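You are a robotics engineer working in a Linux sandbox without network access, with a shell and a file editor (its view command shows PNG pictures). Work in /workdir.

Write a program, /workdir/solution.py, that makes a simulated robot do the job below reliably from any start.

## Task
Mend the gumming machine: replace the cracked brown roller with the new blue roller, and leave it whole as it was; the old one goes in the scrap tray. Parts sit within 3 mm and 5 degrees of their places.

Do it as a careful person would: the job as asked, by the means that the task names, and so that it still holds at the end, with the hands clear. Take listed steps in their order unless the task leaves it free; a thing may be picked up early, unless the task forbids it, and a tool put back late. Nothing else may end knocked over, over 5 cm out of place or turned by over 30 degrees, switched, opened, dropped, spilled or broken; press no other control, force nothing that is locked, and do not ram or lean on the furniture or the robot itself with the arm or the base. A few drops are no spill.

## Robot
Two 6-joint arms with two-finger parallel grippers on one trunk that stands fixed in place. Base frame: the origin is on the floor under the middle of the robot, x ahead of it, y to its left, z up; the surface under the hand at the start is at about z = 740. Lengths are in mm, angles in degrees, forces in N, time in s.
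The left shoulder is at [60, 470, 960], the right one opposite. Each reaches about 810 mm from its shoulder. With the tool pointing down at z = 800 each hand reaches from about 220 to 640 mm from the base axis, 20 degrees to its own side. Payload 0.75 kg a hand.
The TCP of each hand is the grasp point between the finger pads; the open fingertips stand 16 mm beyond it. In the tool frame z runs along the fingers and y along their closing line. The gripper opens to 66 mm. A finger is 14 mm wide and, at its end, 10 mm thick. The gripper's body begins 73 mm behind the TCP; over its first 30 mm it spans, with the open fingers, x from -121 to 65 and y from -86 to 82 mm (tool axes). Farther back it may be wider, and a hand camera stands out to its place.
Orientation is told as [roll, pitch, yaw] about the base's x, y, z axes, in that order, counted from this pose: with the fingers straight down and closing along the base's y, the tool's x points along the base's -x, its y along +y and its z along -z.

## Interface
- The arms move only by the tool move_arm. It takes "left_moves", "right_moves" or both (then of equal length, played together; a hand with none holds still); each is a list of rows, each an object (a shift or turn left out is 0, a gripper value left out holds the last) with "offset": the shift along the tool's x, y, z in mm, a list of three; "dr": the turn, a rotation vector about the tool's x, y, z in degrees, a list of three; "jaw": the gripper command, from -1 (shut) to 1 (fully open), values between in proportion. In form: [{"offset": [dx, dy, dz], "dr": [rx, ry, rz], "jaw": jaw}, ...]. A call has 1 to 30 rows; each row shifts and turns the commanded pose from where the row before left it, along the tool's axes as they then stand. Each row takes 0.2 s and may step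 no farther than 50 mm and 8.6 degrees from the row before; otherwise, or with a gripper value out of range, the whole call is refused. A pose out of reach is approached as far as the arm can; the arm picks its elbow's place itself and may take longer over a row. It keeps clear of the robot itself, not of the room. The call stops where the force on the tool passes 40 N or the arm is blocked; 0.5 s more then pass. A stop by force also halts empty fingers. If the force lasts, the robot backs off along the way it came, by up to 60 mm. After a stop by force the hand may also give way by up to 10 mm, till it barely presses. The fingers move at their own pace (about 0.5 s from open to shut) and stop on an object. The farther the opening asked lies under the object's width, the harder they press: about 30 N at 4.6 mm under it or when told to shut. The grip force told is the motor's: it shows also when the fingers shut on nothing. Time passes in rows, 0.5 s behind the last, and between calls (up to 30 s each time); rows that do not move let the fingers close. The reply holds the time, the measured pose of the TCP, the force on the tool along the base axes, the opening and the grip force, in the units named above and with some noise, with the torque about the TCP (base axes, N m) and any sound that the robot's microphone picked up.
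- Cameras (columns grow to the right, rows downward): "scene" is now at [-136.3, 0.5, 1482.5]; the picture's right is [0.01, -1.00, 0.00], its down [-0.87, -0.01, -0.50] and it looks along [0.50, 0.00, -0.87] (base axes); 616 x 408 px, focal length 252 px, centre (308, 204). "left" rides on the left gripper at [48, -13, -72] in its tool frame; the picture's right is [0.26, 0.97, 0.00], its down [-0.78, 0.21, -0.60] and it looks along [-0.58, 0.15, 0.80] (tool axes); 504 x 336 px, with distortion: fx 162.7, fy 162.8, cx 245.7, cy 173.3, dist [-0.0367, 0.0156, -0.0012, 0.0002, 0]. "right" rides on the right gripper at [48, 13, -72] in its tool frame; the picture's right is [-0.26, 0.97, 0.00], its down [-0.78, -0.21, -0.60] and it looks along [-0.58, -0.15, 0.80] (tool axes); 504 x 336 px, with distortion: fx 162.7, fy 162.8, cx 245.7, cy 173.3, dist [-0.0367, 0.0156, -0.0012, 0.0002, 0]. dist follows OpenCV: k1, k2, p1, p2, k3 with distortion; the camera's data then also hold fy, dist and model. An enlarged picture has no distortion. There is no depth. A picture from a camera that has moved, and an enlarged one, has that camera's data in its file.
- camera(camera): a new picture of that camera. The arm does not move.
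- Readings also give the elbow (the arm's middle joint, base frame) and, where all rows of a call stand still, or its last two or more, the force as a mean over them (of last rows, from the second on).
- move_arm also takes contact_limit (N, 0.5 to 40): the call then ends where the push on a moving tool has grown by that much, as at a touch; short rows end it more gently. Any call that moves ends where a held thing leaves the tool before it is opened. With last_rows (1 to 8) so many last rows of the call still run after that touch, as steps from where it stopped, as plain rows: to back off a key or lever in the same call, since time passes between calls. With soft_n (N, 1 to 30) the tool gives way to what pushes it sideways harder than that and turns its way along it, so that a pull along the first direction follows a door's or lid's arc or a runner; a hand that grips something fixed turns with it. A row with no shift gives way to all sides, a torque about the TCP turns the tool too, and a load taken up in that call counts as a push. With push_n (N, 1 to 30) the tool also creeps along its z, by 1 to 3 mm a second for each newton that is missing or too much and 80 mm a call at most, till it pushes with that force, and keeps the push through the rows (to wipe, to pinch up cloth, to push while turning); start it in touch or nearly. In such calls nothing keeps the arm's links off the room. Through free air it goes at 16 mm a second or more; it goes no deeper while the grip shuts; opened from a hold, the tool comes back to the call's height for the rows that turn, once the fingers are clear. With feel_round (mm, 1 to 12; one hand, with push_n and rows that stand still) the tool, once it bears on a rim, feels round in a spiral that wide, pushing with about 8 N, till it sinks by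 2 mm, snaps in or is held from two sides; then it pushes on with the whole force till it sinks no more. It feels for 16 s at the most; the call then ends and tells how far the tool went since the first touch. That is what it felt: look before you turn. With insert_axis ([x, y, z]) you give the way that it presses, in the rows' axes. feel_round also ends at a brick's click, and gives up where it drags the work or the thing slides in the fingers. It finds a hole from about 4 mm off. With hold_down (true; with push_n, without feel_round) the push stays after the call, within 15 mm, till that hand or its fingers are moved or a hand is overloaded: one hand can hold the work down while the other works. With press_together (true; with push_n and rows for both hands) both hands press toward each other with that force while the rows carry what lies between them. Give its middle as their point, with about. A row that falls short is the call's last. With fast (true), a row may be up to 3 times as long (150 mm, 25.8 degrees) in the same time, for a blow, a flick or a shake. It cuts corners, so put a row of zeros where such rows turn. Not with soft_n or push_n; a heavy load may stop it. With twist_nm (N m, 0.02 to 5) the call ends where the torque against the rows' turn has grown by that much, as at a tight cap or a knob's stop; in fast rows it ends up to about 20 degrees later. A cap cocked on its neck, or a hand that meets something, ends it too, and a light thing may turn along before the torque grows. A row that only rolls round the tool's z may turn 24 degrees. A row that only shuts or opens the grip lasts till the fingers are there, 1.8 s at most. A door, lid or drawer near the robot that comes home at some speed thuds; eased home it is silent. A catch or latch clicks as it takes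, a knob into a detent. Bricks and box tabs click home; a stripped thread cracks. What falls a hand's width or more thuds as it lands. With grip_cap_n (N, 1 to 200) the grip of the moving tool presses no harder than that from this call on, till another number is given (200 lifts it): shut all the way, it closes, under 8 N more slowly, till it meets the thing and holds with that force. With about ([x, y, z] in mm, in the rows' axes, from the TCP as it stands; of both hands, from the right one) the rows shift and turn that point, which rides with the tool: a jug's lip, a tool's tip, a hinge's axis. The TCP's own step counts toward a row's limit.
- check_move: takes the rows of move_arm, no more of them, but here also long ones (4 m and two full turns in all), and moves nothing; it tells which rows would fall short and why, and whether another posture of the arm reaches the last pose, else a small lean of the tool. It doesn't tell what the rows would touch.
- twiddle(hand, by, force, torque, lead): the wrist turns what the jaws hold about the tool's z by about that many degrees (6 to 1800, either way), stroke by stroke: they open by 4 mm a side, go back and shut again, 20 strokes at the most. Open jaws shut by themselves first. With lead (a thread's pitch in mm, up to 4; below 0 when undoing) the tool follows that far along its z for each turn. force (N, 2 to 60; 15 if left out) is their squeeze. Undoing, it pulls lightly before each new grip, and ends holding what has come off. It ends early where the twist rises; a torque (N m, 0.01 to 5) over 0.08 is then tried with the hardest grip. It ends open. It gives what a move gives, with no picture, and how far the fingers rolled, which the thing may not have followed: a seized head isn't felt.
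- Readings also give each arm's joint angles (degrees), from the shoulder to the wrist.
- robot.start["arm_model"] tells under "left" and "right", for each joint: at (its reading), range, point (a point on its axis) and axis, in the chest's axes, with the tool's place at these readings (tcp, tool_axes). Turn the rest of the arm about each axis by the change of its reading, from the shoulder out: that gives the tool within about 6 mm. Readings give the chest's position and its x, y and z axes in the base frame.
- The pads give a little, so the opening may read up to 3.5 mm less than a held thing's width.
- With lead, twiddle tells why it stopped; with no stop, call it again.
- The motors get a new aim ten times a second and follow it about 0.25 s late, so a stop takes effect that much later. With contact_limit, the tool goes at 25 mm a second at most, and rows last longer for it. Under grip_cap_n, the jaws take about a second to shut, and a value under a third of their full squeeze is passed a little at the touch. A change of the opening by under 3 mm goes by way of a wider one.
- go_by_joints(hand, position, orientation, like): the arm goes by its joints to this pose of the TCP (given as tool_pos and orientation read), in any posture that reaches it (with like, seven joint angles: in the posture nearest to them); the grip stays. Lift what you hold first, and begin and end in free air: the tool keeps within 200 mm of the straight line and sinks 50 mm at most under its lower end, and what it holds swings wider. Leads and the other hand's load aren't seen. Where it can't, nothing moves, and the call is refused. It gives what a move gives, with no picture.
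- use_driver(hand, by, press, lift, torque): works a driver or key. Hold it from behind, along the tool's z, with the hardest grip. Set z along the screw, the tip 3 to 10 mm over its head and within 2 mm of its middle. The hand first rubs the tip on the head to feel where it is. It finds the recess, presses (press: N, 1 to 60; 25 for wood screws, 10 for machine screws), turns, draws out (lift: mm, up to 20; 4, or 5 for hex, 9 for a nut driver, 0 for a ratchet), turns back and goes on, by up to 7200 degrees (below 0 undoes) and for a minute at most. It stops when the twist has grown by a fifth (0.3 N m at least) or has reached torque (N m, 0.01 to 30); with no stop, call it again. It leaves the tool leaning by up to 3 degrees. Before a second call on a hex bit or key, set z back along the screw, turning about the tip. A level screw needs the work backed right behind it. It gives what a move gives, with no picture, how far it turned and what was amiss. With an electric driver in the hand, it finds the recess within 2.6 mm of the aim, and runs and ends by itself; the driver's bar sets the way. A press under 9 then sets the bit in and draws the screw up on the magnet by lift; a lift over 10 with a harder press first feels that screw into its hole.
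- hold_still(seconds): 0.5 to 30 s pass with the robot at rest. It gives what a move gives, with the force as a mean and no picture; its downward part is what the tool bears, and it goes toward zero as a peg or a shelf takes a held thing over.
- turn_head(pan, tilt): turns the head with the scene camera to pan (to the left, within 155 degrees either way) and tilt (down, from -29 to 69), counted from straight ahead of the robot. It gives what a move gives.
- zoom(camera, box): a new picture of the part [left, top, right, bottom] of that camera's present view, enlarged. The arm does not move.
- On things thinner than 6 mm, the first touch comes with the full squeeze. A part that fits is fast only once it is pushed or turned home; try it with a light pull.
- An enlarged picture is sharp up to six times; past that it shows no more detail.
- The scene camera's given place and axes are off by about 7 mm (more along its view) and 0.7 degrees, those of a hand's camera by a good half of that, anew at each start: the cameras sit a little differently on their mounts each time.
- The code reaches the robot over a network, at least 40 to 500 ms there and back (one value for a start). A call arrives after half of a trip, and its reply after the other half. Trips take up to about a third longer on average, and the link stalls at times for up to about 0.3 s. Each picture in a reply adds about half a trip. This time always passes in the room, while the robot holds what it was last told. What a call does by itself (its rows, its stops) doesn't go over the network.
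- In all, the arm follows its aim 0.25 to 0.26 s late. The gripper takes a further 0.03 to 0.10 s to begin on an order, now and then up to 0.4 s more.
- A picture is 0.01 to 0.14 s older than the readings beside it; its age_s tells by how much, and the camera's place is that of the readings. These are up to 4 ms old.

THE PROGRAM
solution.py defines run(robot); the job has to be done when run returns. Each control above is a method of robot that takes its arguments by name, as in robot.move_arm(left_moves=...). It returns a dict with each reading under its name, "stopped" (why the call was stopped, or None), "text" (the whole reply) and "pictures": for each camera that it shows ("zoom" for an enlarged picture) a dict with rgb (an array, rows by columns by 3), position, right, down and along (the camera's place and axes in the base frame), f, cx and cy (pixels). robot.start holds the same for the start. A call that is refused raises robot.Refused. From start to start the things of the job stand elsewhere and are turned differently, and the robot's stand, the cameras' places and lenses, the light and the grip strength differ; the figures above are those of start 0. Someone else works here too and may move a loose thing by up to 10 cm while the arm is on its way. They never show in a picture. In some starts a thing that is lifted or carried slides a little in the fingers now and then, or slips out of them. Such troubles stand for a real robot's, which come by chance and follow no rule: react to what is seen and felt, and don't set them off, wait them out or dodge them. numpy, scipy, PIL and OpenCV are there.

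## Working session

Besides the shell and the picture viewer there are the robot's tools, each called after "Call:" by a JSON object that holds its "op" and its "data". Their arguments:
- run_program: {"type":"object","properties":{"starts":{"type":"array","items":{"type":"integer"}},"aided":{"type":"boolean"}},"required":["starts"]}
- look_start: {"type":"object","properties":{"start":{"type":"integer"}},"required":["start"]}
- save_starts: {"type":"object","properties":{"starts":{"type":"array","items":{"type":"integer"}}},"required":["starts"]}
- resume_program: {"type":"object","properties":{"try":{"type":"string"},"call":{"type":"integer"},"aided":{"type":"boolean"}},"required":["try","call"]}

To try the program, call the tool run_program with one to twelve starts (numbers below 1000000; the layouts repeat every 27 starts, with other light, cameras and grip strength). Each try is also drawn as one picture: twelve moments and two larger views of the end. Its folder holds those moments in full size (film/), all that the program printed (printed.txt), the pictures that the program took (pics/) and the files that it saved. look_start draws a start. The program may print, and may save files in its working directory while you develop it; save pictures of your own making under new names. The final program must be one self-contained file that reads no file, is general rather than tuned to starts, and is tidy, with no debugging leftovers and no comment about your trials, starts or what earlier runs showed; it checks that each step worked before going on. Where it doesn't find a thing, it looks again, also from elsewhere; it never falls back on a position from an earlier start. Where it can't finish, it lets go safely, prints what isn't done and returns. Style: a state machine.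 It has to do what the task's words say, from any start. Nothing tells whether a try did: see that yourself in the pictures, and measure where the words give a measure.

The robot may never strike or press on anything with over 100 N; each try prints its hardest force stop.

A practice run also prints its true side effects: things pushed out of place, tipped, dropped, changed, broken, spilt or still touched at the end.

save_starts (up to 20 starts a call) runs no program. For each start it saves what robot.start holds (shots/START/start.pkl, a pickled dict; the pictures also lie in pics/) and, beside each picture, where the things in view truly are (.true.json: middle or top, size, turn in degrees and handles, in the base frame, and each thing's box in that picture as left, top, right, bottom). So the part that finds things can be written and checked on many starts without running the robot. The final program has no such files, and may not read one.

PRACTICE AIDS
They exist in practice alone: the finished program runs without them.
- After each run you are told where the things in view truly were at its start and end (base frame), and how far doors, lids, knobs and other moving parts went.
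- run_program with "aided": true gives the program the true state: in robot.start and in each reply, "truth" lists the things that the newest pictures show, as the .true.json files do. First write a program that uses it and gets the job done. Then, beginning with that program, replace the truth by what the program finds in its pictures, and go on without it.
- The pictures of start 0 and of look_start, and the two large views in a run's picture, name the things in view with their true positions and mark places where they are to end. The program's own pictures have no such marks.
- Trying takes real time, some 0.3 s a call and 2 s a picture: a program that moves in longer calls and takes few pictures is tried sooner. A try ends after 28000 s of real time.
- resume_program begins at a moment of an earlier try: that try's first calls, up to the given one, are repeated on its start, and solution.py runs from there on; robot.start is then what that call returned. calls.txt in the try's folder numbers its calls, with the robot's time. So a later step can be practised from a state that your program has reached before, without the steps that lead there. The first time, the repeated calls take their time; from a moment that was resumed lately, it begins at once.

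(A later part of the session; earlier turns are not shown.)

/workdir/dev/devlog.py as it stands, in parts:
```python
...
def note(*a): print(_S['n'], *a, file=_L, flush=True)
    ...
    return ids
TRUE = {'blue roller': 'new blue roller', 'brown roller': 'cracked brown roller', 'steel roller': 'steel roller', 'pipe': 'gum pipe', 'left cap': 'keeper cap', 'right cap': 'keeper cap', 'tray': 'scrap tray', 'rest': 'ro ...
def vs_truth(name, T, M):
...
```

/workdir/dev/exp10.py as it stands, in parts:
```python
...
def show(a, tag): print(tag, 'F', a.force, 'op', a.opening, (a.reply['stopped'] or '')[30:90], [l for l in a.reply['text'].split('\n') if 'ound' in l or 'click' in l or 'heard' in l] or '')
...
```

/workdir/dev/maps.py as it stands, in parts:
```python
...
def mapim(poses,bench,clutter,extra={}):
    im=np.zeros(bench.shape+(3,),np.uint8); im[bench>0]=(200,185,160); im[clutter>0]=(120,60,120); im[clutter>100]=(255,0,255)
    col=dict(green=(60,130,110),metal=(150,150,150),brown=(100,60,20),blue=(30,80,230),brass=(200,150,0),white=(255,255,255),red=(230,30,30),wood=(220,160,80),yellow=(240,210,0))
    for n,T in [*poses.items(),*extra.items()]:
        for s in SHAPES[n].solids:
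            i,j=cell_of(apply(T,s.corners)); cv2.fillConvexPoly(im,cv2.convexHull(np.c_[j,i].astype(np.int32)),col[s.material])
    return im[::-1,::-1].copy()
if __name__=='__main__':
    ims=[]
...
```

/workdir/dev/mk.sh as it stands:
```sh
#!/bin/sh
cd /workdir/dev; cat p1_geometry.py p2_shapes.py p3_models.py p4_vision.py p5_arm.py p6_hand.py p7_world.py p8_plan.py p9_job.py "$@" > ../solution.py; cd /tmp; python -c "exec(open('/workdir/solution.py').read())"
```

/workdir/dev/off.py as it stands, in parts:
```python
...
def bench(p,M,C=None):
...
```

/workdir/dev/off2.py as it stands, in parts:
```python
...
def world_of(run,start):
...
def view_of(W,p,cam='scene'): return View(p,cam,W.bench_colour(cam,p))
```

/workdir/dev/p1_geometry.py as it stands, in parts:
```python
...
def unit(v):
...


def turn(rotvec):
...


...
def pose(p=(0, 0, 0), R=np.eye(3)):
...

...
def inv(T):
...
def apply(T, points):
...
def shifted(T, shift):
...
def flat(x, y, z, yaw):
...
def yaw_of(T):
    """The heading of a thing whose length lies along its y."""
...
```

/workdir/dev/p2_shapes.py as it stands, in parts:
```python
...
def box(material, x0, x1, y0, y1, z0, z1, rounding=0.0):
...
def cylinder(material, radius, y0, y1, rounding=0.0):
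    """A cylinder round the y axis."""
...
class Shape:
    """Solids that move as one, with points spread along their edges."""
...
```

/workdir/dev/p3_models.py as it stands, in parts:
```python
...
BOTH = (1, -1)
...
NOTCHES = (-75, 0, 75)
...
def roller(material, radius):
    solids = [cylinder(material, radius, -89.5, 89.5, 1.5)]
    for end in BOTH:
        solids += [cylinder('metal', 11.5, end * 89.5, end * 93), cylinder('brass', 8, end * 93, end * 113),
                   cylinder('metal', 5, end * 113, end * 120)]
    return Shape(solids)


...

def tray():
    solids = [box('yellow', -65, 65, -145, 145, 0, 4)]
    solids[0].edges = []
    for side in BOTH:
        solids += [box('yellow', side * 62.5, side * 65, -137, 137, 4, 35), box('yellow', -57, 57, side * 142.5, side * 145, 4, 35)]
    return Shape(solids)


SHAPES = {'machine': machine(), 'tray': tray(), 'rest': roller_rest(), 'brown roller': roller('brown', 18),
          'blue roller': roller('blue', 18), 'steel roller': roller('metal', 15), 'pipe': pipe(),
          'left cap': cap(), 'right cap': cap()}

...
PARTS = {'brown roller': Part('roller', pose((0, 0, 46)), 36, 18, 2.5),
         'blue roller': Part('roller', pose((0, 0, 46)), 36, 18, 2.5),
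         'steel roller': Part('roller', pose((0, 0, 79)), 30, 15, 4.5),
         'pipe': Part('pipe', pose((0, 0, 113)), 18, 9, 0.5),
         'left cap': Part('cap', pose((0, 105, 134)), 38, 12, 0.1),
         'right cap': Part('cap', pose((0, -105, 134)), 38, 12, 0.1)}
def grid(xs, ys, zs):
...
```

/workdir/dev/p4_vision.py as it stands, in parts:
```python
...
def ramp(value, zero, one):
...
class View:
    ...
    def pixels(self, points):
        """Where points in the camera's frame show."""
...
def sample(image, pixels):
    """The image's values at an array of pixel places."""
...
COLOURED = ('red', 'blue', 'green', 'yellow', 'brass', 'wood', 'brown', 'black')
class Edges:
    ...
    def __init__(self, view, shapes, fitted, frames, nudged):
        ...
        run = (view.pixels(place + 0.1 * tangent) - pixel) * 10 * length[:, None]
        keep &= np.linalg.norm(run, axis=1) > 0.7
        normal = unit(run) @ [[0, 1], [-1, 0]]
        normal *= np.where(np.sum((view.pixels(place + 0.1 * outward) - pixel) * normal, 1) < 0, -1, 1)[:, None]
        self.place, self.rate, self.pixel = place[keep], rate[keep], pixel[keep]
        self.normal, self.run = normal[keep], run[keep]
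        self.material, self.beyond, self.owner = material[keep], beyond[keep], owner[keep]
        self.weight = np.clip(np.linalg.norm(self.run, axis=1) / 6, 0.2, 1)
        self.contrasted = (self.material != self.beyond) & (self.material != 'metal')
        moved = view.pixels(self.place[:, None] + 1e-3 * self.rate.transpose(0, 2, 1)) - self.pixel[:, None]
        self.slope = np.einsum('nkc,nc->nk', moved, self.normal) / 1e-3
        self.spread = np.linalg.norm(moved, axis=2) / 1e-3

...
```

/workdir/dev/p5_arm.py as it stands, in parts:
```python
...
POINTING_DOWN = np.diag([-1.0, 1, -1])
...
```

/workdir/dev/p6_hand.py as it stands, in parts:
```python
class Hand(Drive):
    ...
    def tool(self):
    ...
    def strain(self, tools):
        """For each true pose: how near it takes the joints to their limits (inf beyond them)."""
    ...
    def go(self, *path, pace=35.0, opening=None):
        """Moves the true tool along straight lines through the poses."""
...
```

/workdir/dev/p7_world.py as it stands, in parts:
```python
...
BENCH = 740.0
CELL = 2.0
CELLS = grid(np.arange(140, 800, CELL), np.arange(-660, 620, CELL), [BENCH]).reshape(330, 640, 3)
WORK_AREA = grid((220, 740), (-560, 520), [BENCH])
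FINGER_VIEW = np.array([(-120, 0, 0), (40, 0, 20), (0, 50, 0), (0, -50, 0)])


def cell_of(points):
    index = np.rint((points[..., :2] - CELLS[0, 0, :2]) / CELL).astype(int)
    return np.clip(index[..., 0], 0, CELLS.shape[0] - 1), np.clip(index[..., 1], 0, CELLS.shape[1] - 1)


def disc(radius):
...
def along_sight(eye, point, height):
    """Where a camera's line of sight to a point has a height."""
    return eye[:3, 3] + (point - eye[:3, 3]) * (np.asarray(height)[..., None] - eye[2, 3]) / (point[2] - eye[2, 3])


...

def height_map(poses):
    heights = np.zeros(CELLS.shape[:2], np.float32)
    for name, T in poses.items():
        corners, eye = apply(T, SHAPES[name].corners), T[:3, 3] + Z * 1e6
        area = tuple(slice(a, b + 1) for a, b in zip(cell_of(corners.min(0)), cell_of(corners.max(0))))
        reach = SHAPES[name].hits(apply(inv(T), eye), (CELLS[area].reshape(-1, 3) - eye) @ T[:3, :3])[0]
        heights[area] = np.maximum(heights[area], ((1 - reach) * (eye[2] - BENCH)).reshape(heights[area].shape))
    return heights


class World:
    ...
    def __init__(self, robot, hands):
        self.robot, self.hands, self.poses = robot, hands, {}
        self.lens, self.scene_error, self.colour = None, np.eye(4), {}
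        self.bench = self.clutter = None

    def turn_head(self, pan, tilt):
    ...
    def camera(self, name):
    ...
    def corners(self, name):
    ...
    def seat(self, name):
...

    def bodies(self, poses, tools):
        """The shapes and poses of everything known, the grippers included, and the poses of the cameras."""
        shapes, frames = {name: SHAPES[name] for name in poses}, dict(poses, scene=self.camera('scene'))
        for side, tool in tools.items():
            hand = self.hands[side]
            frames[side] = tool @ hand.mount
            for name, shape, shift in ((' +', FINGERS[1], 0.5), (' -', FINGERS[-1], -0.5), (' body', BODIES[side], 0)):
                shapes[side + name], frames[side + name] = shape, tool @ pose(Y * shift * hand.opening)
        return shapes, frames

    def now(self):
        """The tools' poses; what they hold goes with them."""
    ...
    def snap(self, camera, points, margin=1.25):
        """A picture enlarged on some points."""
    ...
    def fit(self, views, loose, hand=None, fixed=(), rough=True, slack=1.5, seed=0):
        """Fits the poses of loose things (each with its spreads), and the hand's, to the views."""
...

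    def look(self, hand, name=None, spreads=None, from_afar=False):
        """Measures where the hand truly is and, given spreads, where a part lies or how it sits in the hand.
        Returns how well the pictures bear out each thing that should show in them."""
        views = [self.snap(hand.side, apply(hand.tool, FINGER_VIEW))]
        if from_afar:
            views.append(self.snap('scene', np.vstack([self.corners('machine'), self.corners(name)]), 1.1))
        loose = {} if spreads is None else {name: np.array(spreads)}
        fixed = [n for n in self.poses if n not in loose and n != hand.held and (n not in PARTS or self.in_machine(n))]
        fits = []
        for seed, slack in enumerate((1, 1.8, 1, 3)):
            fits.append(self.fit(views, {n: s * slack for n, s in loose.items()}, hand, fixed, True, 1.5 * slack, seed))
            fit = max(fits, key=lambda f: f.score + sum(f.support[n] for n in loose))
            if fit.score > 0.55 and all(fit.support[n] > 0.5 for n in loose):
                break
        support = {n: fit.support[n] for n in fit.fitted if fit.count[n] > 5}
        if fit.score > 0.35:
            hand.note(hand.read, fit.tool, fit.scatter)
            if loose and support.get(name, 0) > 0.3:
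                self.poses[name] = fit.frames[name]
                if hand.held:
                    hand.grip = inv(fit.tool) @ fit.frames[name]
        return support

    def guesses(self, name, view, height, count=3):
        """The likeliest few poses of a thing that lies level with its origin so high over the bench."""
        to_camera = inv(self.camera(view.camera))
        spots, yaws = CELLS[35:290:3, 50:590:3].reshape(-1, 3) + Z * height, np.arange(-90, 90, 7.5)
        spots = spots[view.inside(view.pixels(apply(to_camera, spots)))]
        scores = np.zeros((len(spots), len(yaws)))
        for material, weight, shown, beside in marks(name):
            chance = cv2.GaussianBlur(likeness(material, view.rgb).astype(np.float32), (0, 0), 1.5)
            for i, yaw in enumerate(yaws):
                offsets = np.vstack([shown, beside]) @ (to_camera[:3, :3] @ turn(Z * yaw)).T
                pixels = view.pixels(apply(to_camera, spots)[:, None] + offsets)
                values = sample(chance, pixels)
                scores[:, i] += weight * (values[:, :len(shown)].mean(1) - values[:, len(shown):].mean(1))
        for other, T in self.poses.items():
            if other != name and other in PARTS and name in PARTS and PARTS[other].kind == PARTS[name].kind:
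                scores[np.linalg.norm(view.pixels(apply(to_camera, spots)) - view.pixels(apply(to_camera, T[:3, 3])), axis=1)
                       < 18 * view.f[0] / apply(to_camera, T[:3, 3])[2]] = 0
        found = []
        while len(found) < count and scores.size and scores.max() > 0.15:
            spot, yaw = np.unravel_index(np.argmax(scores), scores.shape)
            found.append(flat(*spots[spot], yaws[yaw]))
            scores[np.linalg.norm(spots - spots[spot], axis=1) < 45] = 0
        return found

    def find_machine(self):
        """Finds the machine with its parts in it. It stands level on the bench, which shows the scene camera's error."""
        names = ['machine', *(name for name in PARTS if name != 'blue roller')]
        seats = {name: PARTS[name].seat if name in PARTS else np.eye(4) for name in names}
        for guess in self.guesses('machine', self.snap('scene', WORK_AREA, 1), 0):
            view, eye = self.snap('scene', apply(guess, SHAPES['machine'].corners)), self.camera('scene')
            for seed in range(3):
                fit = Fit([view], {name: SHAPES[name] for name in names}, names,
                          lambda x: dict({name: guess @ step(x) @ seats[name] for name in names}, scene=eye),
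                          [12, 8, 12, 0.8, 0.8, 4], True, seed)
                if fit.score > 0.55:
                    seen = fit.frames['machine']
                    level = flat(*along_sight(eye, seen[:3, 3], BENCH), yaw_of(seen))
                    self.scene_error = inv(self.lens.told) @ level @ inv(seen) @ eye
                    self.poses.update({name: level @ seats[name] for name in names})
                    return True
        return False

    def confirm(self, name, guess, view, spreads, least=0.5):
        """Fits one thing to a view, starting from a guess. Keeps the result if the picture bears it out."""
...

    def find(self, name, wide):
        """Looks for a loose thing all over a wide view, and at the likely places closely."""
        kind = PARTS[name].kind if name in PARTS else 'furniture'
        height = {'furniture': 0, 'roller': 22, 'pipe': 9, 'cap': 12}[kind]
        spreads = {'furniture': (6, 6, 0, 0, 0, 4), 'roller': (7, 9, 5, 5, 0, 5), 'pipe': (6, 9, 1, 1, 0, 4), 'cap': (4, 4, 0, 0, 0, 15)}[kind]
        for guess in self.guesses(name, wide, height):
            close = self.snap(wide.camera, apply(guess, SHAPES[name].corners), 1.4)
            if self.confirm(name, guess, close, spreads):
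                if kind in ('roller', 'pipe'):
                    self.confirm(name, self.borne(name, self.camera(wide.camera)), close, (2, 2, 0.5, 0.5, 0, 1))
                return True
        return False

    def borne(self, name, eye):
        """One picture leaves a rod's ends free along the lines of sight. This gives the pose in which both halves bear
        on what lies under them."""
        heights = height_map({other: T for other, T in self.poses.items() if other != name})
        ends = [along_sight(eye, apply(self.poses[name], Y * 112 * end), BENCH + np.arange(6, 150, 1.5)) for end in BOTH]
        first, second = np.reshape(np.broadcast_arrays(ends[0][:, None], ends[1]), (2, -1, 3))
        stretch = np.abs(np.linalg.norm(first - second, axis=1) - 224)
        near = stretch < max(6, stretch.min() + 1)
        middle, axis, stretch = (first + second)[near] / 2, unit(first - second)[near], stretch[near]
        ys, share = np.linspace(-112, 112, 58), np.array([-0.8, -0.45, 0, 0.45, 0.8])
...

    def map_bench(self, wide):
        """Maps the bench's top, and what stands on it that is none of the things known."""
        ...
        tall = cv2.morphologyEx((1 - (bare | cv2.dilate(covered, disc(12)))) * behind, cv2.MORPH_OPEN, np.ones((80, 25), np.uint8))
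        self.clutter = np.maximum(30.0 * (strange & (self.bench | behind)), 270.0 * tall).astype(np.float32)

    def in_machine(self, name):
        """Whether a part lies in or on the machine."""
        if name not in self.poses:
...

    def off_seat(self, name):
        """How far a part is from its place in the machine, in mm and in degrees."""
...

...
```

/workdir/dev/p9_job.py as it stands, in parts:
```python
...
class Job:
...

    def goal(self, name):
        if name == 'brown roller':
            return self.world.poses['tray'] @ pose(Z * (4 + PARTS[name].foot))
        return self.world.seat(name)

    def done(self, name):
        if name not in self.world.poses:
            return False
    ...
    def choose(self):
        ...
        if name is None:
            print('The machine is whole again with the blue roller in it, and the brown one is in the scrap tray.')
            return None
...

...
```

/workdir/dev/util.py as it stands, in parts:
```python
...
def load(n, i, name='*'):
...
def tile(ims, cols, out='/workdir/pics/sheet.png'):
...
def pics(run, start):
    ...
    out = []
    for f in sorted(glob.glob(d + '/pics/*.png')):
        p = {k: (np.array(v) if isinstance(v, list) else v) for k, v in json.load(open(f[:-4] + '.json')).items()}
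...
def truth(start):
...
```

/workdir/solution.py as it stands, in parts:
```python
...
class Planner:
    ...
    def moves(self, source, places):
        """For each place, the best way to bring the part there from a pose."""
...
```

View /workdir/pics/sheet.png

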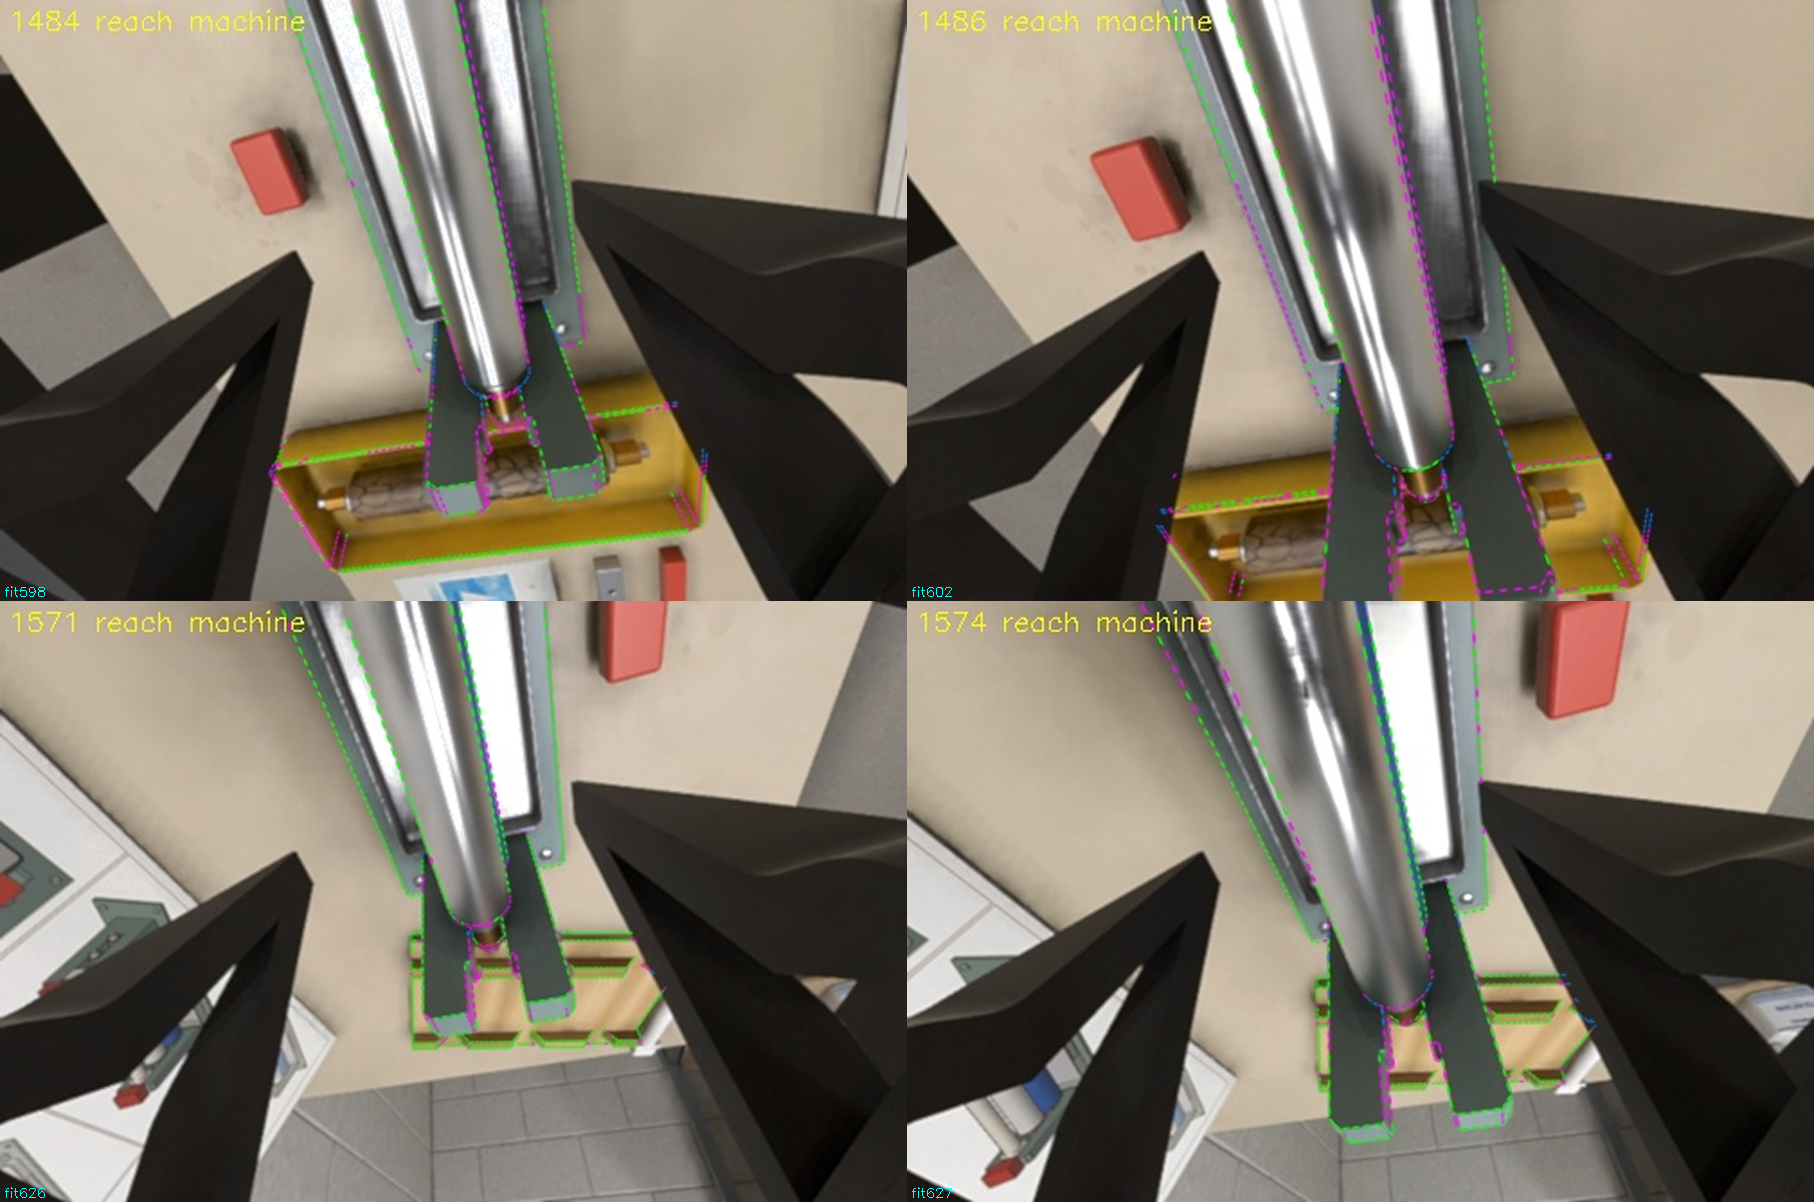

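```bash
cd /workdir/dev; python - <<'E'
import re
s=open('p3_models.py').read()
old=s[s.index("def tray():"):s.index("SHAPES = {")]
new='''def tray():
    floor, walls = box('yellow', -61, 61, -141, 141, 0, 4), []
    for side in BOTH:
        walls += [box('yellow', side * 60, side * 63, -133, 133, 0, 33.5), box('yellow', -53, 53, side * 140, side * 143, 0, 33.5)]
    floor.edges = []
    for wall in walls:
        wall.edges = [e for e in wall.edges if np.linalg.norm(e[0] - e[1]) > 50 and np.any(np.abs(e[0][:2]) > (62, 142))]
    return Shape([floor, *walls])


'''
s=s.replace(old,new).replace("cylinder('metal', 11.5, end * 89.5, end * 93)","cylinder('chrome', 11.5, end * 89.5, end * 93)")
open('p3_models.py','w').write(s)
s=open('p4_vision.py').read()
s=s.replace("(self.material != self.beyond) & (self.material != 'metal')","(self.material != self.beyond) & np.isin(self.material, (*COLOURED, 'white'))")
open('p4_vision.py','w').write(s)
E
cat > a22.py <<'E'
exec(open('off2.py').read())
ims=[]
for s in (0,1,3,4,5,6,7,8,9,10):
    W,P=world_of(15,s); v=view_of(W,P[5]); o=[]
    for name in ('steel roller','brown roller'):
      for y0 in (-3,0,3):
        W.poses[name]=shifted(W.seat(name),Y*y0); f=W.fit([v],{name:(0,2,3,1,0,0)})
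        o.append('%.1f(%.2f)'%((inv(W.seat(name))@f.frames[name])[1,3],f.support[name]))
      W.poses[name]=W.seat(name)
    print(s,o)
W,P=world_of(14,2)
for n in ('pipe','left cap','right cap','brown roller'): del W.poses[n]
W.poses['blue roller']=W.seat('blue roller')
import re
calls=[l for l in open('/workdir/runs/014_start2/calls.txt')]
print(calls[1478:1480],[p['file'] for p in P[-75:-50]])
E
python a22.py
```

```text
0 ['-2.5(0.86)', '-2.3(0.87)', '-1.0(0.76)', '-1.9(0.88)', '-1.7(0.87)', '-1.4(0.84)']
1 ['-0.5(0.47)', '0.8(0.49)', '2.8(0.33)', '-0.8(0.72)', '-0.1(0.78)', '2.0(0.63)']
3 ['-2.7(0.36)', '-2.6(0.37)', '0.1(0.28)', '-0.6(0.78)', '-0.4(0.79)', '0.0(0.81)']
4 ['-3.1(0.74)', '-0.4(0.43)', '0.5(0.75)', '-2.1(0.73)', '0.0(0.74)', '1.0(0.71)']
5 ['-1.0(0.78)', '-0.9(0.52)', '-0.2(0.77)', '-0.9(0.74)', '-0.7(0.77)', '0.3(0.74)']
6 ['-0.4(0.41)', '-1.0(0.47)', '0.5(0.46)', '-0.8(0.72)', '-0.6(0.72)', '0.5(0.68)']
7 ['-2.6(0.24)', '0.6(0.35)', '0.7(0.34)', '-0.4(0.64)', '-0.2(0.61)', '0.9(0.58)']
8 ['-0.2(0.54)', '0.1(0.57)', '3.7(0.42)', '-0.8(0.48)', '-0.6(0.50)', '0.6(0.34)']
9 ['-3.0(0.56)', '0.3(0.67)', '-0.9(0.59)', '-0.9(0.70)', '-0.6(0.72)', '0.3(0.73)']
10 ['-0.6(0.40)', '-0.0(0.68)', '0.1(0.69)', '-0.8(0.71)', '-0.5(0.71)', '2.3(0.71)']
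['1479 2156.4 s zoom\n', '1480 2157.0 s zoom\n'] ['483_zoom', '487_zoom', '489_zoom', '501_zoom', '515_zoom', '516_zoom', '520_zoom', '522_zoom', '534_zoom', '549_zoom', '550_zoom', '556_zoom', '558_zoom', '571_zoom', '585_zoom', '586_zoom', '591_zoom', '593_zoom', '606_zoom', '622_zoom', '623_zoom', '627_zoom', '629_zoom', '644_zoom', '658_zoom']
```

```bash
cd /workdir/dev; cat > a23.py <<'E'
exec(open('off2.py').read())
def ends(view,eye,seat,shifts):
    down=unit(np.cross(seat[:3,1],seat[:3,3]-eye[:3,3])); down*=-np.sign(down[2])
    ys=np.outer(BOTH,np.arange(81,93.6,0.5))+np.reshape(shifts,(-1,1,1))
    points=seat[:3,3]+ys[...,None,None]*seat[:3,1]+np.arange(0,9)[:,None]*down
    light=sample(np.log(view.rgb.mean(2)+0.2),view.pixels(apply(inv(eye),points)))
    return unit(np.diff(light,axis=2).reshape(len(ys),2,-1))
def play(W,ref,now,name,W2=None):
    W2=W2 or W
    shifts=np.arange(-5,5.1,0.25)
    sc=np.sum(ends(ref,W.camera('scene'),W.seat(name),[0])*ends(now,W2.camera('scene'),W2.seat(name),shifts),2)
    m=sc.mean(1); return '%.2f (%.2f; ends %.2f %.2f; 2nd %.2f)'%(shifts[m.argmax()],m.max(),*shifts[sc.argmax(0)],m[np.abs(shifts-shifts[m.argmax()])>2].max())
W,P=world_of(14,2); ref=view_of(W,P[5])
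L=pickle.load(open('/workdir/runs/014_start2/log.pkl','rb'))['log']
zs=[i+1 for i,l in enumerate(L) if l[0]=='zoom']; Z_=[p for p in P if 'zoom' in p['file']]; print(len(zs),len(Z_))
off=len(zs)-len(Z_)
for call in (1410,1479,1564,1651):
    p=Z_[zs.index(call)] if off==0 else None
    if p is None: continue
    v=view_of(W,p); print(call,p['file'],'blue',play(W,ref,v,'blue roller'),'steel',play(W,ref,v,'steel roller'))
E
python a23.py; ls ../runs/014_start2/pics/*.png | wc -l;  ls ../runs/014_start2/pics/*.png | tail -3
```

```text
296 296
1410 416_zoom blue -0.50 (0.30; ends -1.00 1.00; 2nd 0.10) steel 3.75 (0.20; ends -0.50 -2.50; 2nd 0.20)
1479 515_zoom blue -0.50 (0.29; ends -1.00 1.00; 2nd 0.13) steel 4.00 (0.20; ends -0.50 -2.50; 2nd 0.20)
1564 622_zoom blue -0.50 (0.30; ends -1.00 1.00; 2nd 0.13) steel -3.00 (0.20; ends -0.50 -2.50; 2nd 0.18)
1651 713_zoom blue -1.25 (0.27; ends 1.25 -1.25; 2nd 0.16) steel 5.00 (0.30; ends 5.00 4.50; 2nd 0.23)
300
../runs/014_start2/pics/977_zoom.png
../runs/014_start2/pics/979_zoom.png
../runs/014_start2/pics/993_zoom.png
```

```bash
cd /workdir/dev; sed -i "s|for f in sorted(glob.glob(d + '/pics/\*.png')):|for f in sorted(glob.glob(d + '/pics/*.png'), key=lambda f: int(f.split('/')[-1].split('_')[0])):|" util.py; cat >> a23.py <<'E'
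for s in (1,3,6,7,9,10):
    W,P=world_of(15,s); ref=view_of(W,P[5])
    print(s,[p['file'] for p in pics(5,s)][:12])
E
python a23.py
```

```text
296 296
1410 1479_zoom blue -0.25 (0.67; ends -0.25 -0.25; 2nd 0.26) steel -1.50 (0.25; ends 4.75 -1.25; 2nd 0.16)
1479 1549_zoom blue -0.25 (0.72; ends -0.25 -0.25; 2nd 0.26) steel 1.25 (0.69; ends 1.25 1.25; 2nd 0.40)
1564 1635_zoom blue -0.25 (0.72; ends -0.25 -0.25; 2nd 0.25) steel 1.25 (0.67; ends 1.00 1.25; 2nd 0.39)
1651 1723_zoom blue -0.25 (0.72; ends -0.25 -0.25; 2nd 0.26) steel 1.25 (0.73; ends 1.00 1.25; 2nd 0.42)
1 ['000_scene', '000_left', '000_right', '005_scene', '006_zoom', '007_zoom', '011_right', '012_zoom', '015_right', '016_zoom', '022_zoom', '024_zoom']
3 ['000_scene', '000_left', '000_right', '005_scene', '006_zoom', '007_zoom', '010_right', '011_zoom', '015_right', '016_zoom', '021_zoom', '023_zoom']
6 ['000_scene', '000_left', '000_right', '005_scene', '006_zoom', '007_zoom', '010_right', '011_zoom', '015_right', '016_zoom', '021_zoom', '023_zoom']
7 ['000_scene', '000_left', '000_right', '005_scene', '006_zoom', '007_zoom', '010_right', '011_zoom', '015_right', '016_zoom', '021_zoom', '023_zoom']
9 ['000_scene', '000_left', '000_right', '005_scene', '006_zoom', '007_zoom', '010_right', '011_zoom', '015_right', '016_zoom', '021_zoom', '023_zoom']
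10 ['000_scene', '000_left', '000_right', '005_scene', '006_zoom', '007_zoom', '010_right', '011_zoom', '015_right', '016_zoom', '021_zoom', '023_zoom']
```

```bash
cd /workdir/dev; cp p7_world.py p8_plan.py p9_job.py old/; cat > p8_plan.py <<'E'


# ---------------------------------------------------------------- choosing hands, grips and places

CRUISE = BENCH + 190        # the tool's height when it goes across
MARGINS = (2, 4, 8, 12, 16)

# The hand takes the part, turned by `taken`, with the tool at `grip` on it, and brings it to `place`.
Move = namedtuple('Move', 'cost name hand grip taken place')


def cruising(tools):
    return shifted(tools, Z * np.maximum(CRUISE - tools[..., 2, 3:], 0))


def backed_off(tool, distance):
    """A pose so far from a grip on the way by which the open fingers come and go."""
    return shifted(tool, unit(Z - tool[:3, 1] * tool[2, 1]) * distance)


def grip_on(lean, slide, dip):
    """The tool's pose on a part: closing along the part's x, leaning along its y, the fingertips so far past its middle."""
    R = turn(X * lean) @ turn(Z * 90) @ POINTING_DOWN
    return pose((0, slide - (R @ (3, 0, 8))[1], -dip - min((R @ (x, 0, 15.7))[2] for x in (-2, 8))), R)


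def grips_for(name):
    """The grips on a part, their costs, and the turns that leave the part the same."""
    part, leans = PARTS[name], (-16, -8, 0, 8, 16, 23, 30, 37, 44)
    flips = [pose(R=turn(Z * flip)) for flip in (0, 180)]
    rolls = [pose(R=turn(Y * roll)) @ flip for roll in (0, -12, 12, -24, 24) for flip in flips]
    if part.kind == 'cap':
        grips = [(pose(Z * 4, turn(X * quarter)) @ flip @ grip_on(lean, 0, 4), 0.0)
                 for quarter in (0, 90, 180, 270) for lean in (-34, -25, *leans) for flip in flips]
    else:
        grips = [(grip_on(lean, slide, dip), (slide / 30) ** 2 * (part.weight + 0.5) + 0.25 * (16 - dip) * (part.kind == 'roller'))
                 for lean in leans for slide in (0, -12, 12, -25, 25, -40, 40) for dip in ((6.5,) if part.kind == 'pipe' else (16, 11))]
    if part.kind == 'pipe':
        grips = [(roll @ grip, cost) for grip, cost in grips for roll in rolls]
    return *map(np.array, zip(*grips)), np.array(rolls if part.kind == 'roller' else [np.eye(4)])


def open_width(name):
    return min(PARTS[name].width + 20, 66)


def gripper_points(hand, name):
    """Points on the fingertips, on the rest of the fingers and on the gripper's body, as it opens and shuts on a part."""
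    def fingers(z, x0, x1, inner, outer):
        return grid((x0, x1), np.outer(BOTH, (PARTS[name].width / 2 + inner, open_width(name) / 2 + outer)).ravel(), [z])
    tips = np.vstack([fingers(15.7, -2, 8, 0, 5), fingers(2, -7, 11, 0, 10)])
    shanks = np.vstack([fingers(-14, -13, 14, 3, 15), fingers(-34, -17, 18, 6, 26), fingers(-54, -22, 22, 9, 39)])
    body = np.vstack([grid((-28, -9, 9, 28), np.linspace(-86, 86, 11), [-73]), grid((-28, 28), (-86, 0, 86), [-102]),
                      grid(np.linspace(-121, -45, 6), (-24, -8, 8, 24), [-80]), grid([-121], (-24, 24), [-135]),
                      grid((42, 66), hand.sign * 13 + np.array([-11, 11]), (-68, -90)), grid((-35, 35), (-35, 35), (-150, -220))])
    return tips, shanks, body


class Planner:
    """Finds ways to move one part among the other things, which are mapped as heights over the bench.
    It leaves room for the booked moves, and can reckon without one of the things."""

    def __init__(self, world, name, booked=(), without=None):
        self.world, self.name, self.booked = world, name, booked
        things = [(other, T) for other, T in world.poses.items() if other not in (name, without) and not world.covers(other, name)]
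        self.heights = np.maximum(world.clutter, height_map(things + [(move.name, move.place) for move in booked]))
        self.widened = np.stack([cv2.dilate(self.heights, disc(margin)) for margin in MARGINS], -1)
        self.grips, self.grip_costs, self.turns = grips_for(name)
        self.holder = world.holder() if world.holder() and world.holder().held == name else None
        if self.holder:
            self.grips, self.grip_costs = np.vstack([self.grips, [inv(self.holder.grip)]]), np.r_[self.grip_costs, 0]

    def crowding(self, hand, tools):
        """For each pose: how near the gripper comes to other things (inf if too near). Fingertips may graze the bench."""
        cost = np.zeros(len(tools))
        for points, raised, least, ample in zip(gripper_points(hand, self.name), (4, 0, 0), (3.5, 3.5, 6), (10, 12, 16)):
            alive = np.isfinite(cost)
            placed = points @ tools[alive, :3, :3].transpose(0, 2, 1) + tools[alive, None, :3, 3] + Z * raised
            room = np.minimum(placed[..., 2:] - BENCH - self.widened[cell_of(placed)], MARGINS).max(2).min(1)
            cost[alive] += np.where(room < least, np.inf, 5 * ramp(room, ample, least) ** 2)
        return cost

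    def costs(self, hand, poses, wanted=True):
        """The cost of each pose of the part, turn of it and wanted grip on it."""
        tools = poses[:, None, None] @ self.turns[:, None] @ self.grips
        costs, tried = np.full(tools.shape[:3], np.inf), (tools[..., 2, 2] < -0.62) & wanted
        tools = tools[tried]
        lean, roll = np.degrees(np.arcsin(np.clip(tools[:, 2, :2].T, -1, 1)))
        cost = 0.02 * np.abs(lean + 8) + 0.07 * np.abs(roll) + np.maximum(hand.strain(tools), 0.5 * hand.strain(cruising(tools)))
        cost[np.isfinite(cost)] += self.crowding(hand, tools[np.isfinite(cost)])
        costs[tried] = cost
        return costs

    def taking(self, hand):
        """The cost of each turn and grip for taking the part where it is."""
        if not self.holder:
            return self.costs(hand, self.world.poses[self.name][None])[0] + self.grip_costs
        costs = np.full((len(self.turns), len(self.grips)), np.inf)
        costs[0, -1] = 0 if hand is self.holder else np.inf
        return costs

    def cheapest(self, places, costs, goal=None):
        """The best move to one of the places, which come in the order of their costs, or None.
        Given a goal, the place must allow for a second move to that."""
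        hands = list(self.world.hands.values())
        taking = np.array([self.taking(hand) for hand in hands])
        first = taking.min(1)
        second = first if goal is None else np.array([self.costs(hand, goal[None])[0].min(0) + self.grip_costs for hand in hands])
        best, least = Move(np.inf, *[None] * 5), first.min() + 0.5 * second.min() * (goal is not None)
        for at in range(0, len(places), 16):
            if costs[at] + least + 0.8 >= best.cost:
                break
            there = np.array([self.costs(hand, places[at:at + 16], np.isfinite(first[h]) | np.isfinite(second[h]))
                              for h, hand in enumerate(hands)])
            later = 0 if goal is None else 0.5 * (there + second[:, None, None]).min((0, 2, 3))
            total = there + first[:, None, None] + (costs[at:at + 16] + later)[:, None, None]
            h, place, turned, grip = np.unravel_index(np.argmin(total), total.shape)
            if total.min() < best.cost:
                best = Move(total.min(), self.name, hands[h], self.grips[grip], self.turns[np.argmin(taking[h, :, grip])],
                            places[at + place] @ self.turns[turned])
        return best if best.hand else None

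    def headroom(self):
        """For each cell: how high a thing may stand there without being in the way of the booked moves."""
        headroom = np.full(self.heights.shape, 1000, np.float32)
        for move in self.booked:
            for T in (self.world.poses[move.name] @ move.taken, move.place):
                points = apply(T @ move.grip, np.vstack(gripper_points(move.hand, move.name)))
                np.minimum.at(headroom, cell_of(points), points[:, 2] - BENCH - 10)
        return cv2.erode(headroom, disc(8))

    def spots(self):
        """Places to lay the part down for a while and their costs, the cheapest first."""
        part, world, headroom = PARTS[self.name], self.world, self.headroom()
        half = SHAPES[self.name].corners.max(0)
        outline = grid((-half[0], half[0]), np.linspace(-half[1], half[1], 3 + int(half[1] // 10)), [0])
        space = ndimage.distance_transform_edt((world.bench > 0) & (self.heights == 0) & (headroom > 2 * part.foot)) * CELL
        middles = apply(world.poses['machine'], grid(np.arange(-210, 40, 10), np.arange(-360, 361, 15), [part.foot]))
        spots = []
        for yaw in np.arange(-90, 90, 30 if part.kind == 'cap' else 10):
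            margins = space[cell_of(middles[:, None] + outline @ turn(Z * yaw).T)].min(1)
            costs = 5 * ramp(margins, 36, 6) ** 2 + 0.01 * abs(yaw) + 0.004 * np.abs(middles[:, 1] - world.poses['machine'][1, 3])
            spots += [(cost + 6 * (part.kind == 'roller'), *middle, yaw) for cost, middle in zip(costs[margins > 6], middles[margins > 6])]
        spots.sort()
        kept = np.unique(np.linspace(0, 1, 240) ** 2 * (len(spots) - 1) // 1).astype(int) if spots else []
        spots = [(spots[i][0], flat(*spots[i][1:])) for i in kept]
        if part.kind == 'cap':
            spots += [(cost + 10, T @ pose(R=turn(X * side * 90))) for cost, T in spots[::4] for side in BOTH]
        if part.kind == 'roller' and 'rest' in world.poses:
            for x in NOTCHES:
                T = world.poses['rest'] @ pose((x, 0, 3 + 1.5 * part.foot))
                under = cell_of(apply(T, outline))
                if self.widened[under][:, 2].max() < 23 and headroom[under].min() > 3 + 2.5 * part.foot:
                    spots.append((0.0, T))
        spots.sort(key=lambda spot: spot[0])
        return np.array([T for _, T in spots]), np.array([cost for cost, _ in spots])

    def straight(self):
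        return self.cheapest(self.world.goal(self.name)[None], np.zeros(1))

    def aside(self):
        return self.cheapest(*self.spots(), self.world.goal(self.name))


def plan(world, name, to_goal):
    """The next move to get a part to its goal, or else out of the way, or None. It keeps clear of what the other parts
    will need, the big ones having first choice. If a loose neighbour leaves no room, that one is moved first."""
    def attempt(part, to_goal, booked=(), without=None):
        planner = Planner(world, part, booked, without)
        return to_goal and planner.straight() or planner.aside()

    move = to_goal and Planner(world, name).straight()
    if move:
        return move
    booked, task = [], world.next_part()
    for other in PARTS:
        in_the_way = world.covers(other, task)
        if other != name and (in_the_way or not world.done(other)):
            booked += filter(None, [attempt(other, not in_the_way, booked)])
    move = attempt(name, False, booked) or attempt(name, False)
    for other in PARTS:
        if not move and not world.holder() and other != name and not world.in_machine(other) and not world.done(other):
            wanted = attempt(name, to_goal, without=other)
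            move = wanted and attempt(other, False, [wanted])
    return move
E
python - <<'E'
s=open('p7_world.py').read()
def rep(a,b,cnt=1):
    global s
    assert s.count(a)>=1,a
    s=s.replace(a,b)
rep('''def height_map(poses):
    heights = np.zeros(CELLS.shape[:2], np.float32)
    for name, T in poses.items():''','''def height_map(things):
    heights = np.zeros(CELLS.shape[:2], np.float32)
    for name, T in things:''')
rep("height_map({other: T for other, T in self.poses.items() if other != name})","height_map(thing for thing in self.poses.items() if thing[0] != name)")
rep('''        self.bench = self.clutter = None
''','''        self.bench = self.clutter = self.fixtures = self.intact = None
''')
rep('''    def bodies(self''','''    def goal(self, name):
        return self.poses['tray'] @ pose(Z * (4 + PARTS[name].foot)) if name == 'brown roller' else self.seat(name)

    def holder(self):
        return next((hand for hand in self.hands.values() if hand.held), None)

    def bodies(self''')
a=s.index("    def look(self"); b=s.index("    def guesses(self")
s=s[:a]+'''    def look(self, hand, loose=(), from_afar=False):
        """Measures where the hand truly is, and where the loose things named lie or how they sit in the hand.
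        Returns how well the pictures bear out each thing that should show in them."""
        views = [self.snap(hand.side, apply(hand.tool, FINGER_VIEW))]
        if from_afar:
            views.append(self.snap('scene', np.vstack([self.corners('machine'), self.corners(hand.held)]), 1.1))
        spreads = {name: np.array((HELD_SPREADS if name == hand.held else LOOSE_SPREADS)[kind_of(name)]) for name in loose}
        fixed = [n for n in self.poses if n not in loose and n != hand.held and (n not in PARTS or self.in_machine(n))]
        fits = []
        for seed, slack in enumerate((1, 1.8, 1, 3)):
            fits.append(self.fit(views, {n: s * slack for n, s in spreads.items()}, hand, fixed, True, 1.5 * slack, seed))
            fit = max(fits, key=lambda f: f.score + sum(f.support[n] for n in loose))
            if fit.score > 0.5 and all(fit.support[n] > 0.5 for n in loose):
                break
        support = {n: fit.support[n] for n in fit.fitted if fit.count[n] > 5}
        if fit.score > 0.35:
            hand.note(hand.read, fit.tool, fit.scatter)
            for name in loose:
                if support.get(name, 0) > 0.3:
                    self.poses[name] = fit.frames[name]
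                    if name == hand.held:
                        hand.grip = inv(fit.tool) @ fit.frames[name]
        self.now()
        return support

'''+s[b:]
rep('''        found = []
        while len(found)''','''        if self.fixtures is not None and name in PARTS:
            scores[self.fixtures[cell_of(along_sight(self.camera(view.camera), spots, BENCH))] > 0] = 0
        found = []
        while len(found)''')
rep('''    return eye[:3, 3] + (point - eye[:3, 3]) * (np.asarray(height)[..., None] - eye[2, 3]) / (point[2] - eye[2, 3])''',
'''    return eye[:3, 3] + (point - eye[:3, 3]) * (np.asarray(height)[..., None] - eye[2, 3]) / (point[..., 2:] - eye[2, 3])''')
rep('''                    self.poses.update({name: level @ seats[name] for name in names})
''','''                    self.poses.update({name: level @ seats[name] for name in names})
                    self.intact = view, self.camera('scene')
''')
a=s.index("    def find(self"); b=s.index("    def borne(self")
s=s[:a]+'''    def stayed(self, name, wide):
        """Whether a loose thing still shows where it was, or else is hidden."""
        fit = self.fit([wide], {name: STAYING_SPREADS}, rough=False)
        return fit.support[name] > 0.25 or fit.count[name] < 0.2 * SHAPES[name].length.sum() / 25

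    def relocate(self, name, wide):
        """Brings a loose thing's pose up to date: it is sought where it was, and then all over a wide view."""
        if name in self.poses:
            last = self.poses[name]
            if self.confirm(name, last, wide, STAYING_SPREADS, 0.45):
                return True
            if self.confirm(name, last, self.snap(wide.camera, self.corners(name), 1.4), STAYING_SPREADS):
                return True
            del self.poses[name]
        return self.find(name, wide)

    def find(self, name, wide):
        """Looks for a thing all over a wide view, and at the likely places closely."""
        kind = kind_of(name)
        height = {'furniture': 0, 'roller': 22, 'pipe': 9, 'cap': 12}[kind]
        for guess in self.guesses(name, wide, height):
            close = self.snap(wide.camera, apply(guess, SHAPES[name].corners), 1.4)
            if self.confirm(name, guess, close, GUESS_SPREADS[kind]):
                if kind in ('roller', 'pipe'):
                    self.confirm(name, self.borne(name, self.camera(wide.camera)), close, (2, 2, 0.5, 0.5, 0, 1))
                return True
        return False

    def end_play(self, name, view):
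        """How far along its axis a seated roller lies from where the intact machine had its roller, or None if
        its ends don't show."""
        seat, shifts = self.seat(name), np.arange(-5, 5.1, 0.25)

        def ends(view, eye, shifts):
            down = unit(np.cross(seat[:3, 3] - eye[:3, 3], seat[:3, 1]))
            along = np.outer(BOTH, np.arange(81, 93.6, 0.5)) + np.reshape(shifts, (-1, 1, 1))
            points = seat[:3, 3] + along[..., None, None] * seat[:3, 1] - np.arange(9)[:, None] * down * np.sign(down[2])
            light = sample(np.log(view.rgb.mean(2) + 0.2), view.pixels(apply(inv(eye), points)))
            return unit(np.diff(light, axis=2).reshape(len(along), 2, -1))
        match = np.sum(ends(*self.intact, [0]) * ends(view, self.camera('scene'), shifts), 2).mean(1)
        return shifts[np.argmax(match)] if match.max() > 0.35 else None

    def inspect(self, name, view):
        """Measures how a part that was put into the machine sits there. Tells whether it shows."""
        if not self.confirm(name, self.poses[name], view, SEATED_SPREADS[kind_of(name)], 0.4):
            return False
        play = self.end_play(name, view) if kind_of(name) == 'roller' else None
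        if play is not None:
            self.poses[name] = shifted(self.poses[name], Y * (play + self.seat(name)[1, 3] - self.poses[name][1, 3]))
        return True

'''+s[b:]
rep('''        self.clutter = np.maximum(30.0 * (strange & (self.bench | behind)), 270.0 * tall).astype(np.float32)
''','''        self.clutter = np.maximum(30.0 * (strange & (self.bench | behind)), 270.0 * tall).astype(np.float32)
        if self.fixtures is None:
            self.fixtures = cv2.dilate(strange, disc(10))
''')
a=s.index("    def off_seat(self")
s=s[:a]+'''    def covers(self, other, name):
        """Whether one part has to be out of the machine before another can get to its goal."""
        if other not in PARTS or other == name or not self.in_machine(other) or name == 'brown roller' and not self.in_machine(name):
            return False
        return other == 'brown roller' or PARTS[other].seat[2, 3] > PARTS[name].seat[2, 3]

    def done(self, name):
        """Whether a part lies where the job wants it."""
        if name not in self.poses or 'tray' not in self.poses or self.holder() and self.holder().held == name:
            return False
        if name == 'brown roller':
            return bool(np.all(np.abs(apply(inv(self.poses['tray']) @ self.poses[name], [Y * 115, Y * -115])) < (62, 142, 32)))
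        T = inv(self.seat(name)) @ self.poses[name]
        straight = np.abs(T[1, 1]) if kind_of(name) == 'roller' else min(abs(T[0, 0]), abs(T[1, 1]), T[2, 2])
        return np.linalg.norm(T[:3, 3]) < 2.6 and straight > np.cos(np.radians(4))

    def next_part(self):
        return next((name for name in PARTS if not self.done(name)), None)
'''
rep('''

def cell_of(points):''','''

# How far a thing may be from where it is thought to be, along and about its own axes.
GUESS_SPREADS = {'furniture': (6, 6, 0, 0, 0, 4), 'roller': (7, 9, 5, 5, 0, 5), 'pipe': (6, 9, 1, 1, 0, 4), 'cap': (4, 4, 0, 0, 0, 15)}
LOOSE_SPREADS = {'furniture': (3, 3, 0, 0, 0, 1.5), 'roller': (3, 3, 3, 3, 0, 2), 'pipe': (3, 3, 0.5, 0.3, 0, 2), 'cap': (3, 3, 0.5, 0, 0, 6)}
HELD_SPREADS = {'roller': (0.3, 2, 1.5, 2.5, 0, 0.3), 'pipe': (0.3, 2, 1.5, 2.5, 1, 0.3), 'cap': (0.4, 1.5, 1.5, 3, 0.7, 0.7)}
SEATED_SPREADS = {'roller': (0, 0, 3, 1, 0, 0), 'pipe': (0, 0.5, 3, 1, 0, 0), 'cap': (0.5, 1.5, 2.5, 2, 2, 2)}
STAYING_SPREADS = (2, 2, 0, 0, 0, 1.5)


def kind_of(name):
    return PARTS[name].kind if name in PARTS else 'furniture'


def cell_of(points):''')
s=s.replace("(0, -50, 0)])\n\n\n# How","(0, -50, 0)])\n\n# How")
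open('p7_world.py','w').write(s)
E
cat > a24.py <<'E'
exec(open('off2.py').read())
from maps import mapim
import time
def setup(run,s):
    W,P=world_of(run,s); t=truth(s); M=W.poses['machine']; c=np.array(t['steel roller']['centre'])-[0,0,79]
    z=[p for p in P if 'zoom' in p['file']]; wide=view_of(W,z[6])
    W.robot.queue=z[7:]
    W.poses['tray']=M@flat(*(np.array(t['scrap tray']['centre'])-c)[:2],0,t['scrap tray']['yaw'])
    W.poses['rest']=M@flat(*(np.array(t['roller rest']['centre'])-c)[:2],0,t['roller rest']['yaw']+90)
    b=t['new blue roller']; g=M@flat(*(np.array(b['centre'])-c),b['yaw']+90)
    W.confirm('blue roller',g,wide,(1,1,0.5,4,0,1),0.3)
    W.poses['blue roller']=W.borne('blue roller',W.camera('scene'))
    W.map_bench(wide); return W
def play(W,verbose=True):
    M=inv(W.poses['machine']); d=lambda T: np.r_[(M@T)[:3,3],yaw_of(T),np.degrees(np.arcsin((M@T)[2,:2]))].round().astype(int)
    extra=[]; out=[]
    for k in range(16):
        name=W.next_part()
        if name is None: break
        over=sorted((o for o in PARTS if W.covers(o,name)),key=lambda o:W.poses[o][2,3])
        t=time.process_time(); m=plan(W,over[-1] if over else name,not over)
        if not m: out.append('FAIL %s'%(over[-1] if over else name)); break
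        if verbose: print('  %-12s %-5s %4.1f'%(m.name,m.hand.side,m.cost),d(W.poses[m.name]@m.taken@m.grip),d(m.place@m.grip),'%.1fs'%(time.process_time()-t))
        out.append('%s%s:%.0f'%(m.name[:2],m.hand.side[0].upper(),m.cost))
        if not W.in_machine(m.name) or True: W.poses[m.name]=m.place
        if not W.in_machine(m.name): extra.append((m.name,m.place))
    return out,extra
if __name__=='__main__':
    ims=[]
    for a in sys.argv[2:]:
        run,s=map(int,a.split(':')); W=setup(run,s); p0=dict(W.poses); t=time.process_time(); out,extra=play(W,sys.argv[1]=='v'); print(s,' '.join(out),'%.0fs'%(time.process_time()-t),flush=True)
        class D(dict):
            def items(self): return extra
        im=mapim(p0,W.bench,W.clutter,D()); cv2.putText(im,str(s),(4,20),0,.6,(0,255,0),2); ims.append(im)
    tile(ims,3)
E
python a24.py v 15:0 15:1 15:4
```

```text
  right cap    right  3.9 [   0 -103  151   90   -8    0] [-162  -59   29  150   -8    0] 3.3s
  left cap     right  6.0 [  0 103 151  90 -37   0] [-150 -347   29   90  -37    0] 3.6s
  pipe         right  7.1 [  0 -23 123  90  -8   0] [   7 -330   19    0   -8    0] 2.5s
  steel roller right 10.3 [ -1   2  85  90  -8 -12] [-140  122   21   90   -8    0] 6.5s
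  brown roller right  3.1 [ 0  2 52 90 -8  0] [  10 -218   28   -5   -8    0] 0.1s
0 riR:4 leR:6 piR:7 stR:10 brR:3 FAIL blue roller 22sTraceback (most recent call last):
  File "/workdir/dev/a24.py", line 34, in <module>
    im=mapim(p0,W.bench,W.clutter,D()); cv2.putText(im,str(s),(4,20),0,.6,(0,255,0),2); ims.append(im)
  File "/workdir/dev/maps.py", line 9, in mapim
    i,j=cell_of(apply(T,s.corners)); cv2.fillConvexPoly(im,cv2.convexHull(np.c_[j,i].astype(np.int32)),col[s.material])
                                                                                                       ~~~^^^^^^^^^^^^
KeyError: 'chrome'
```

```bash
cd /workdir/dev; sed -i "s/metal=(150,150,150),/metal=(150,150,150),chrome=(150,150,150),/" maps.py; python - <<'E'
__name__='x'
exec(open('a24.py').read())
W=setup(15,0); p=Planner(W,'blue roller'); print(W.poses['blue roller'])
for h in W.hands.values(): print(h.side,p.taking(h).min(), p.costs(h,W.goal('blue roller')[None]).min())
sp,c=p.spots(); print(len(sp),c[[0,10,100,-1]])
tile([mapim(W.poses,W.bench,W.clutter)],1)
E
```

```text
[[  1.    0.2   0.  529.9]
 [ -0.2   1.    0.  142.9]
 [  0.   -0.    1.  770.8]
 [  0.    0.    0.    1. ]]
left 0.33138206454094354 inf
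right inf 0.4724420979246183
219 [ 0.   6.1  7.7 13.1]
```

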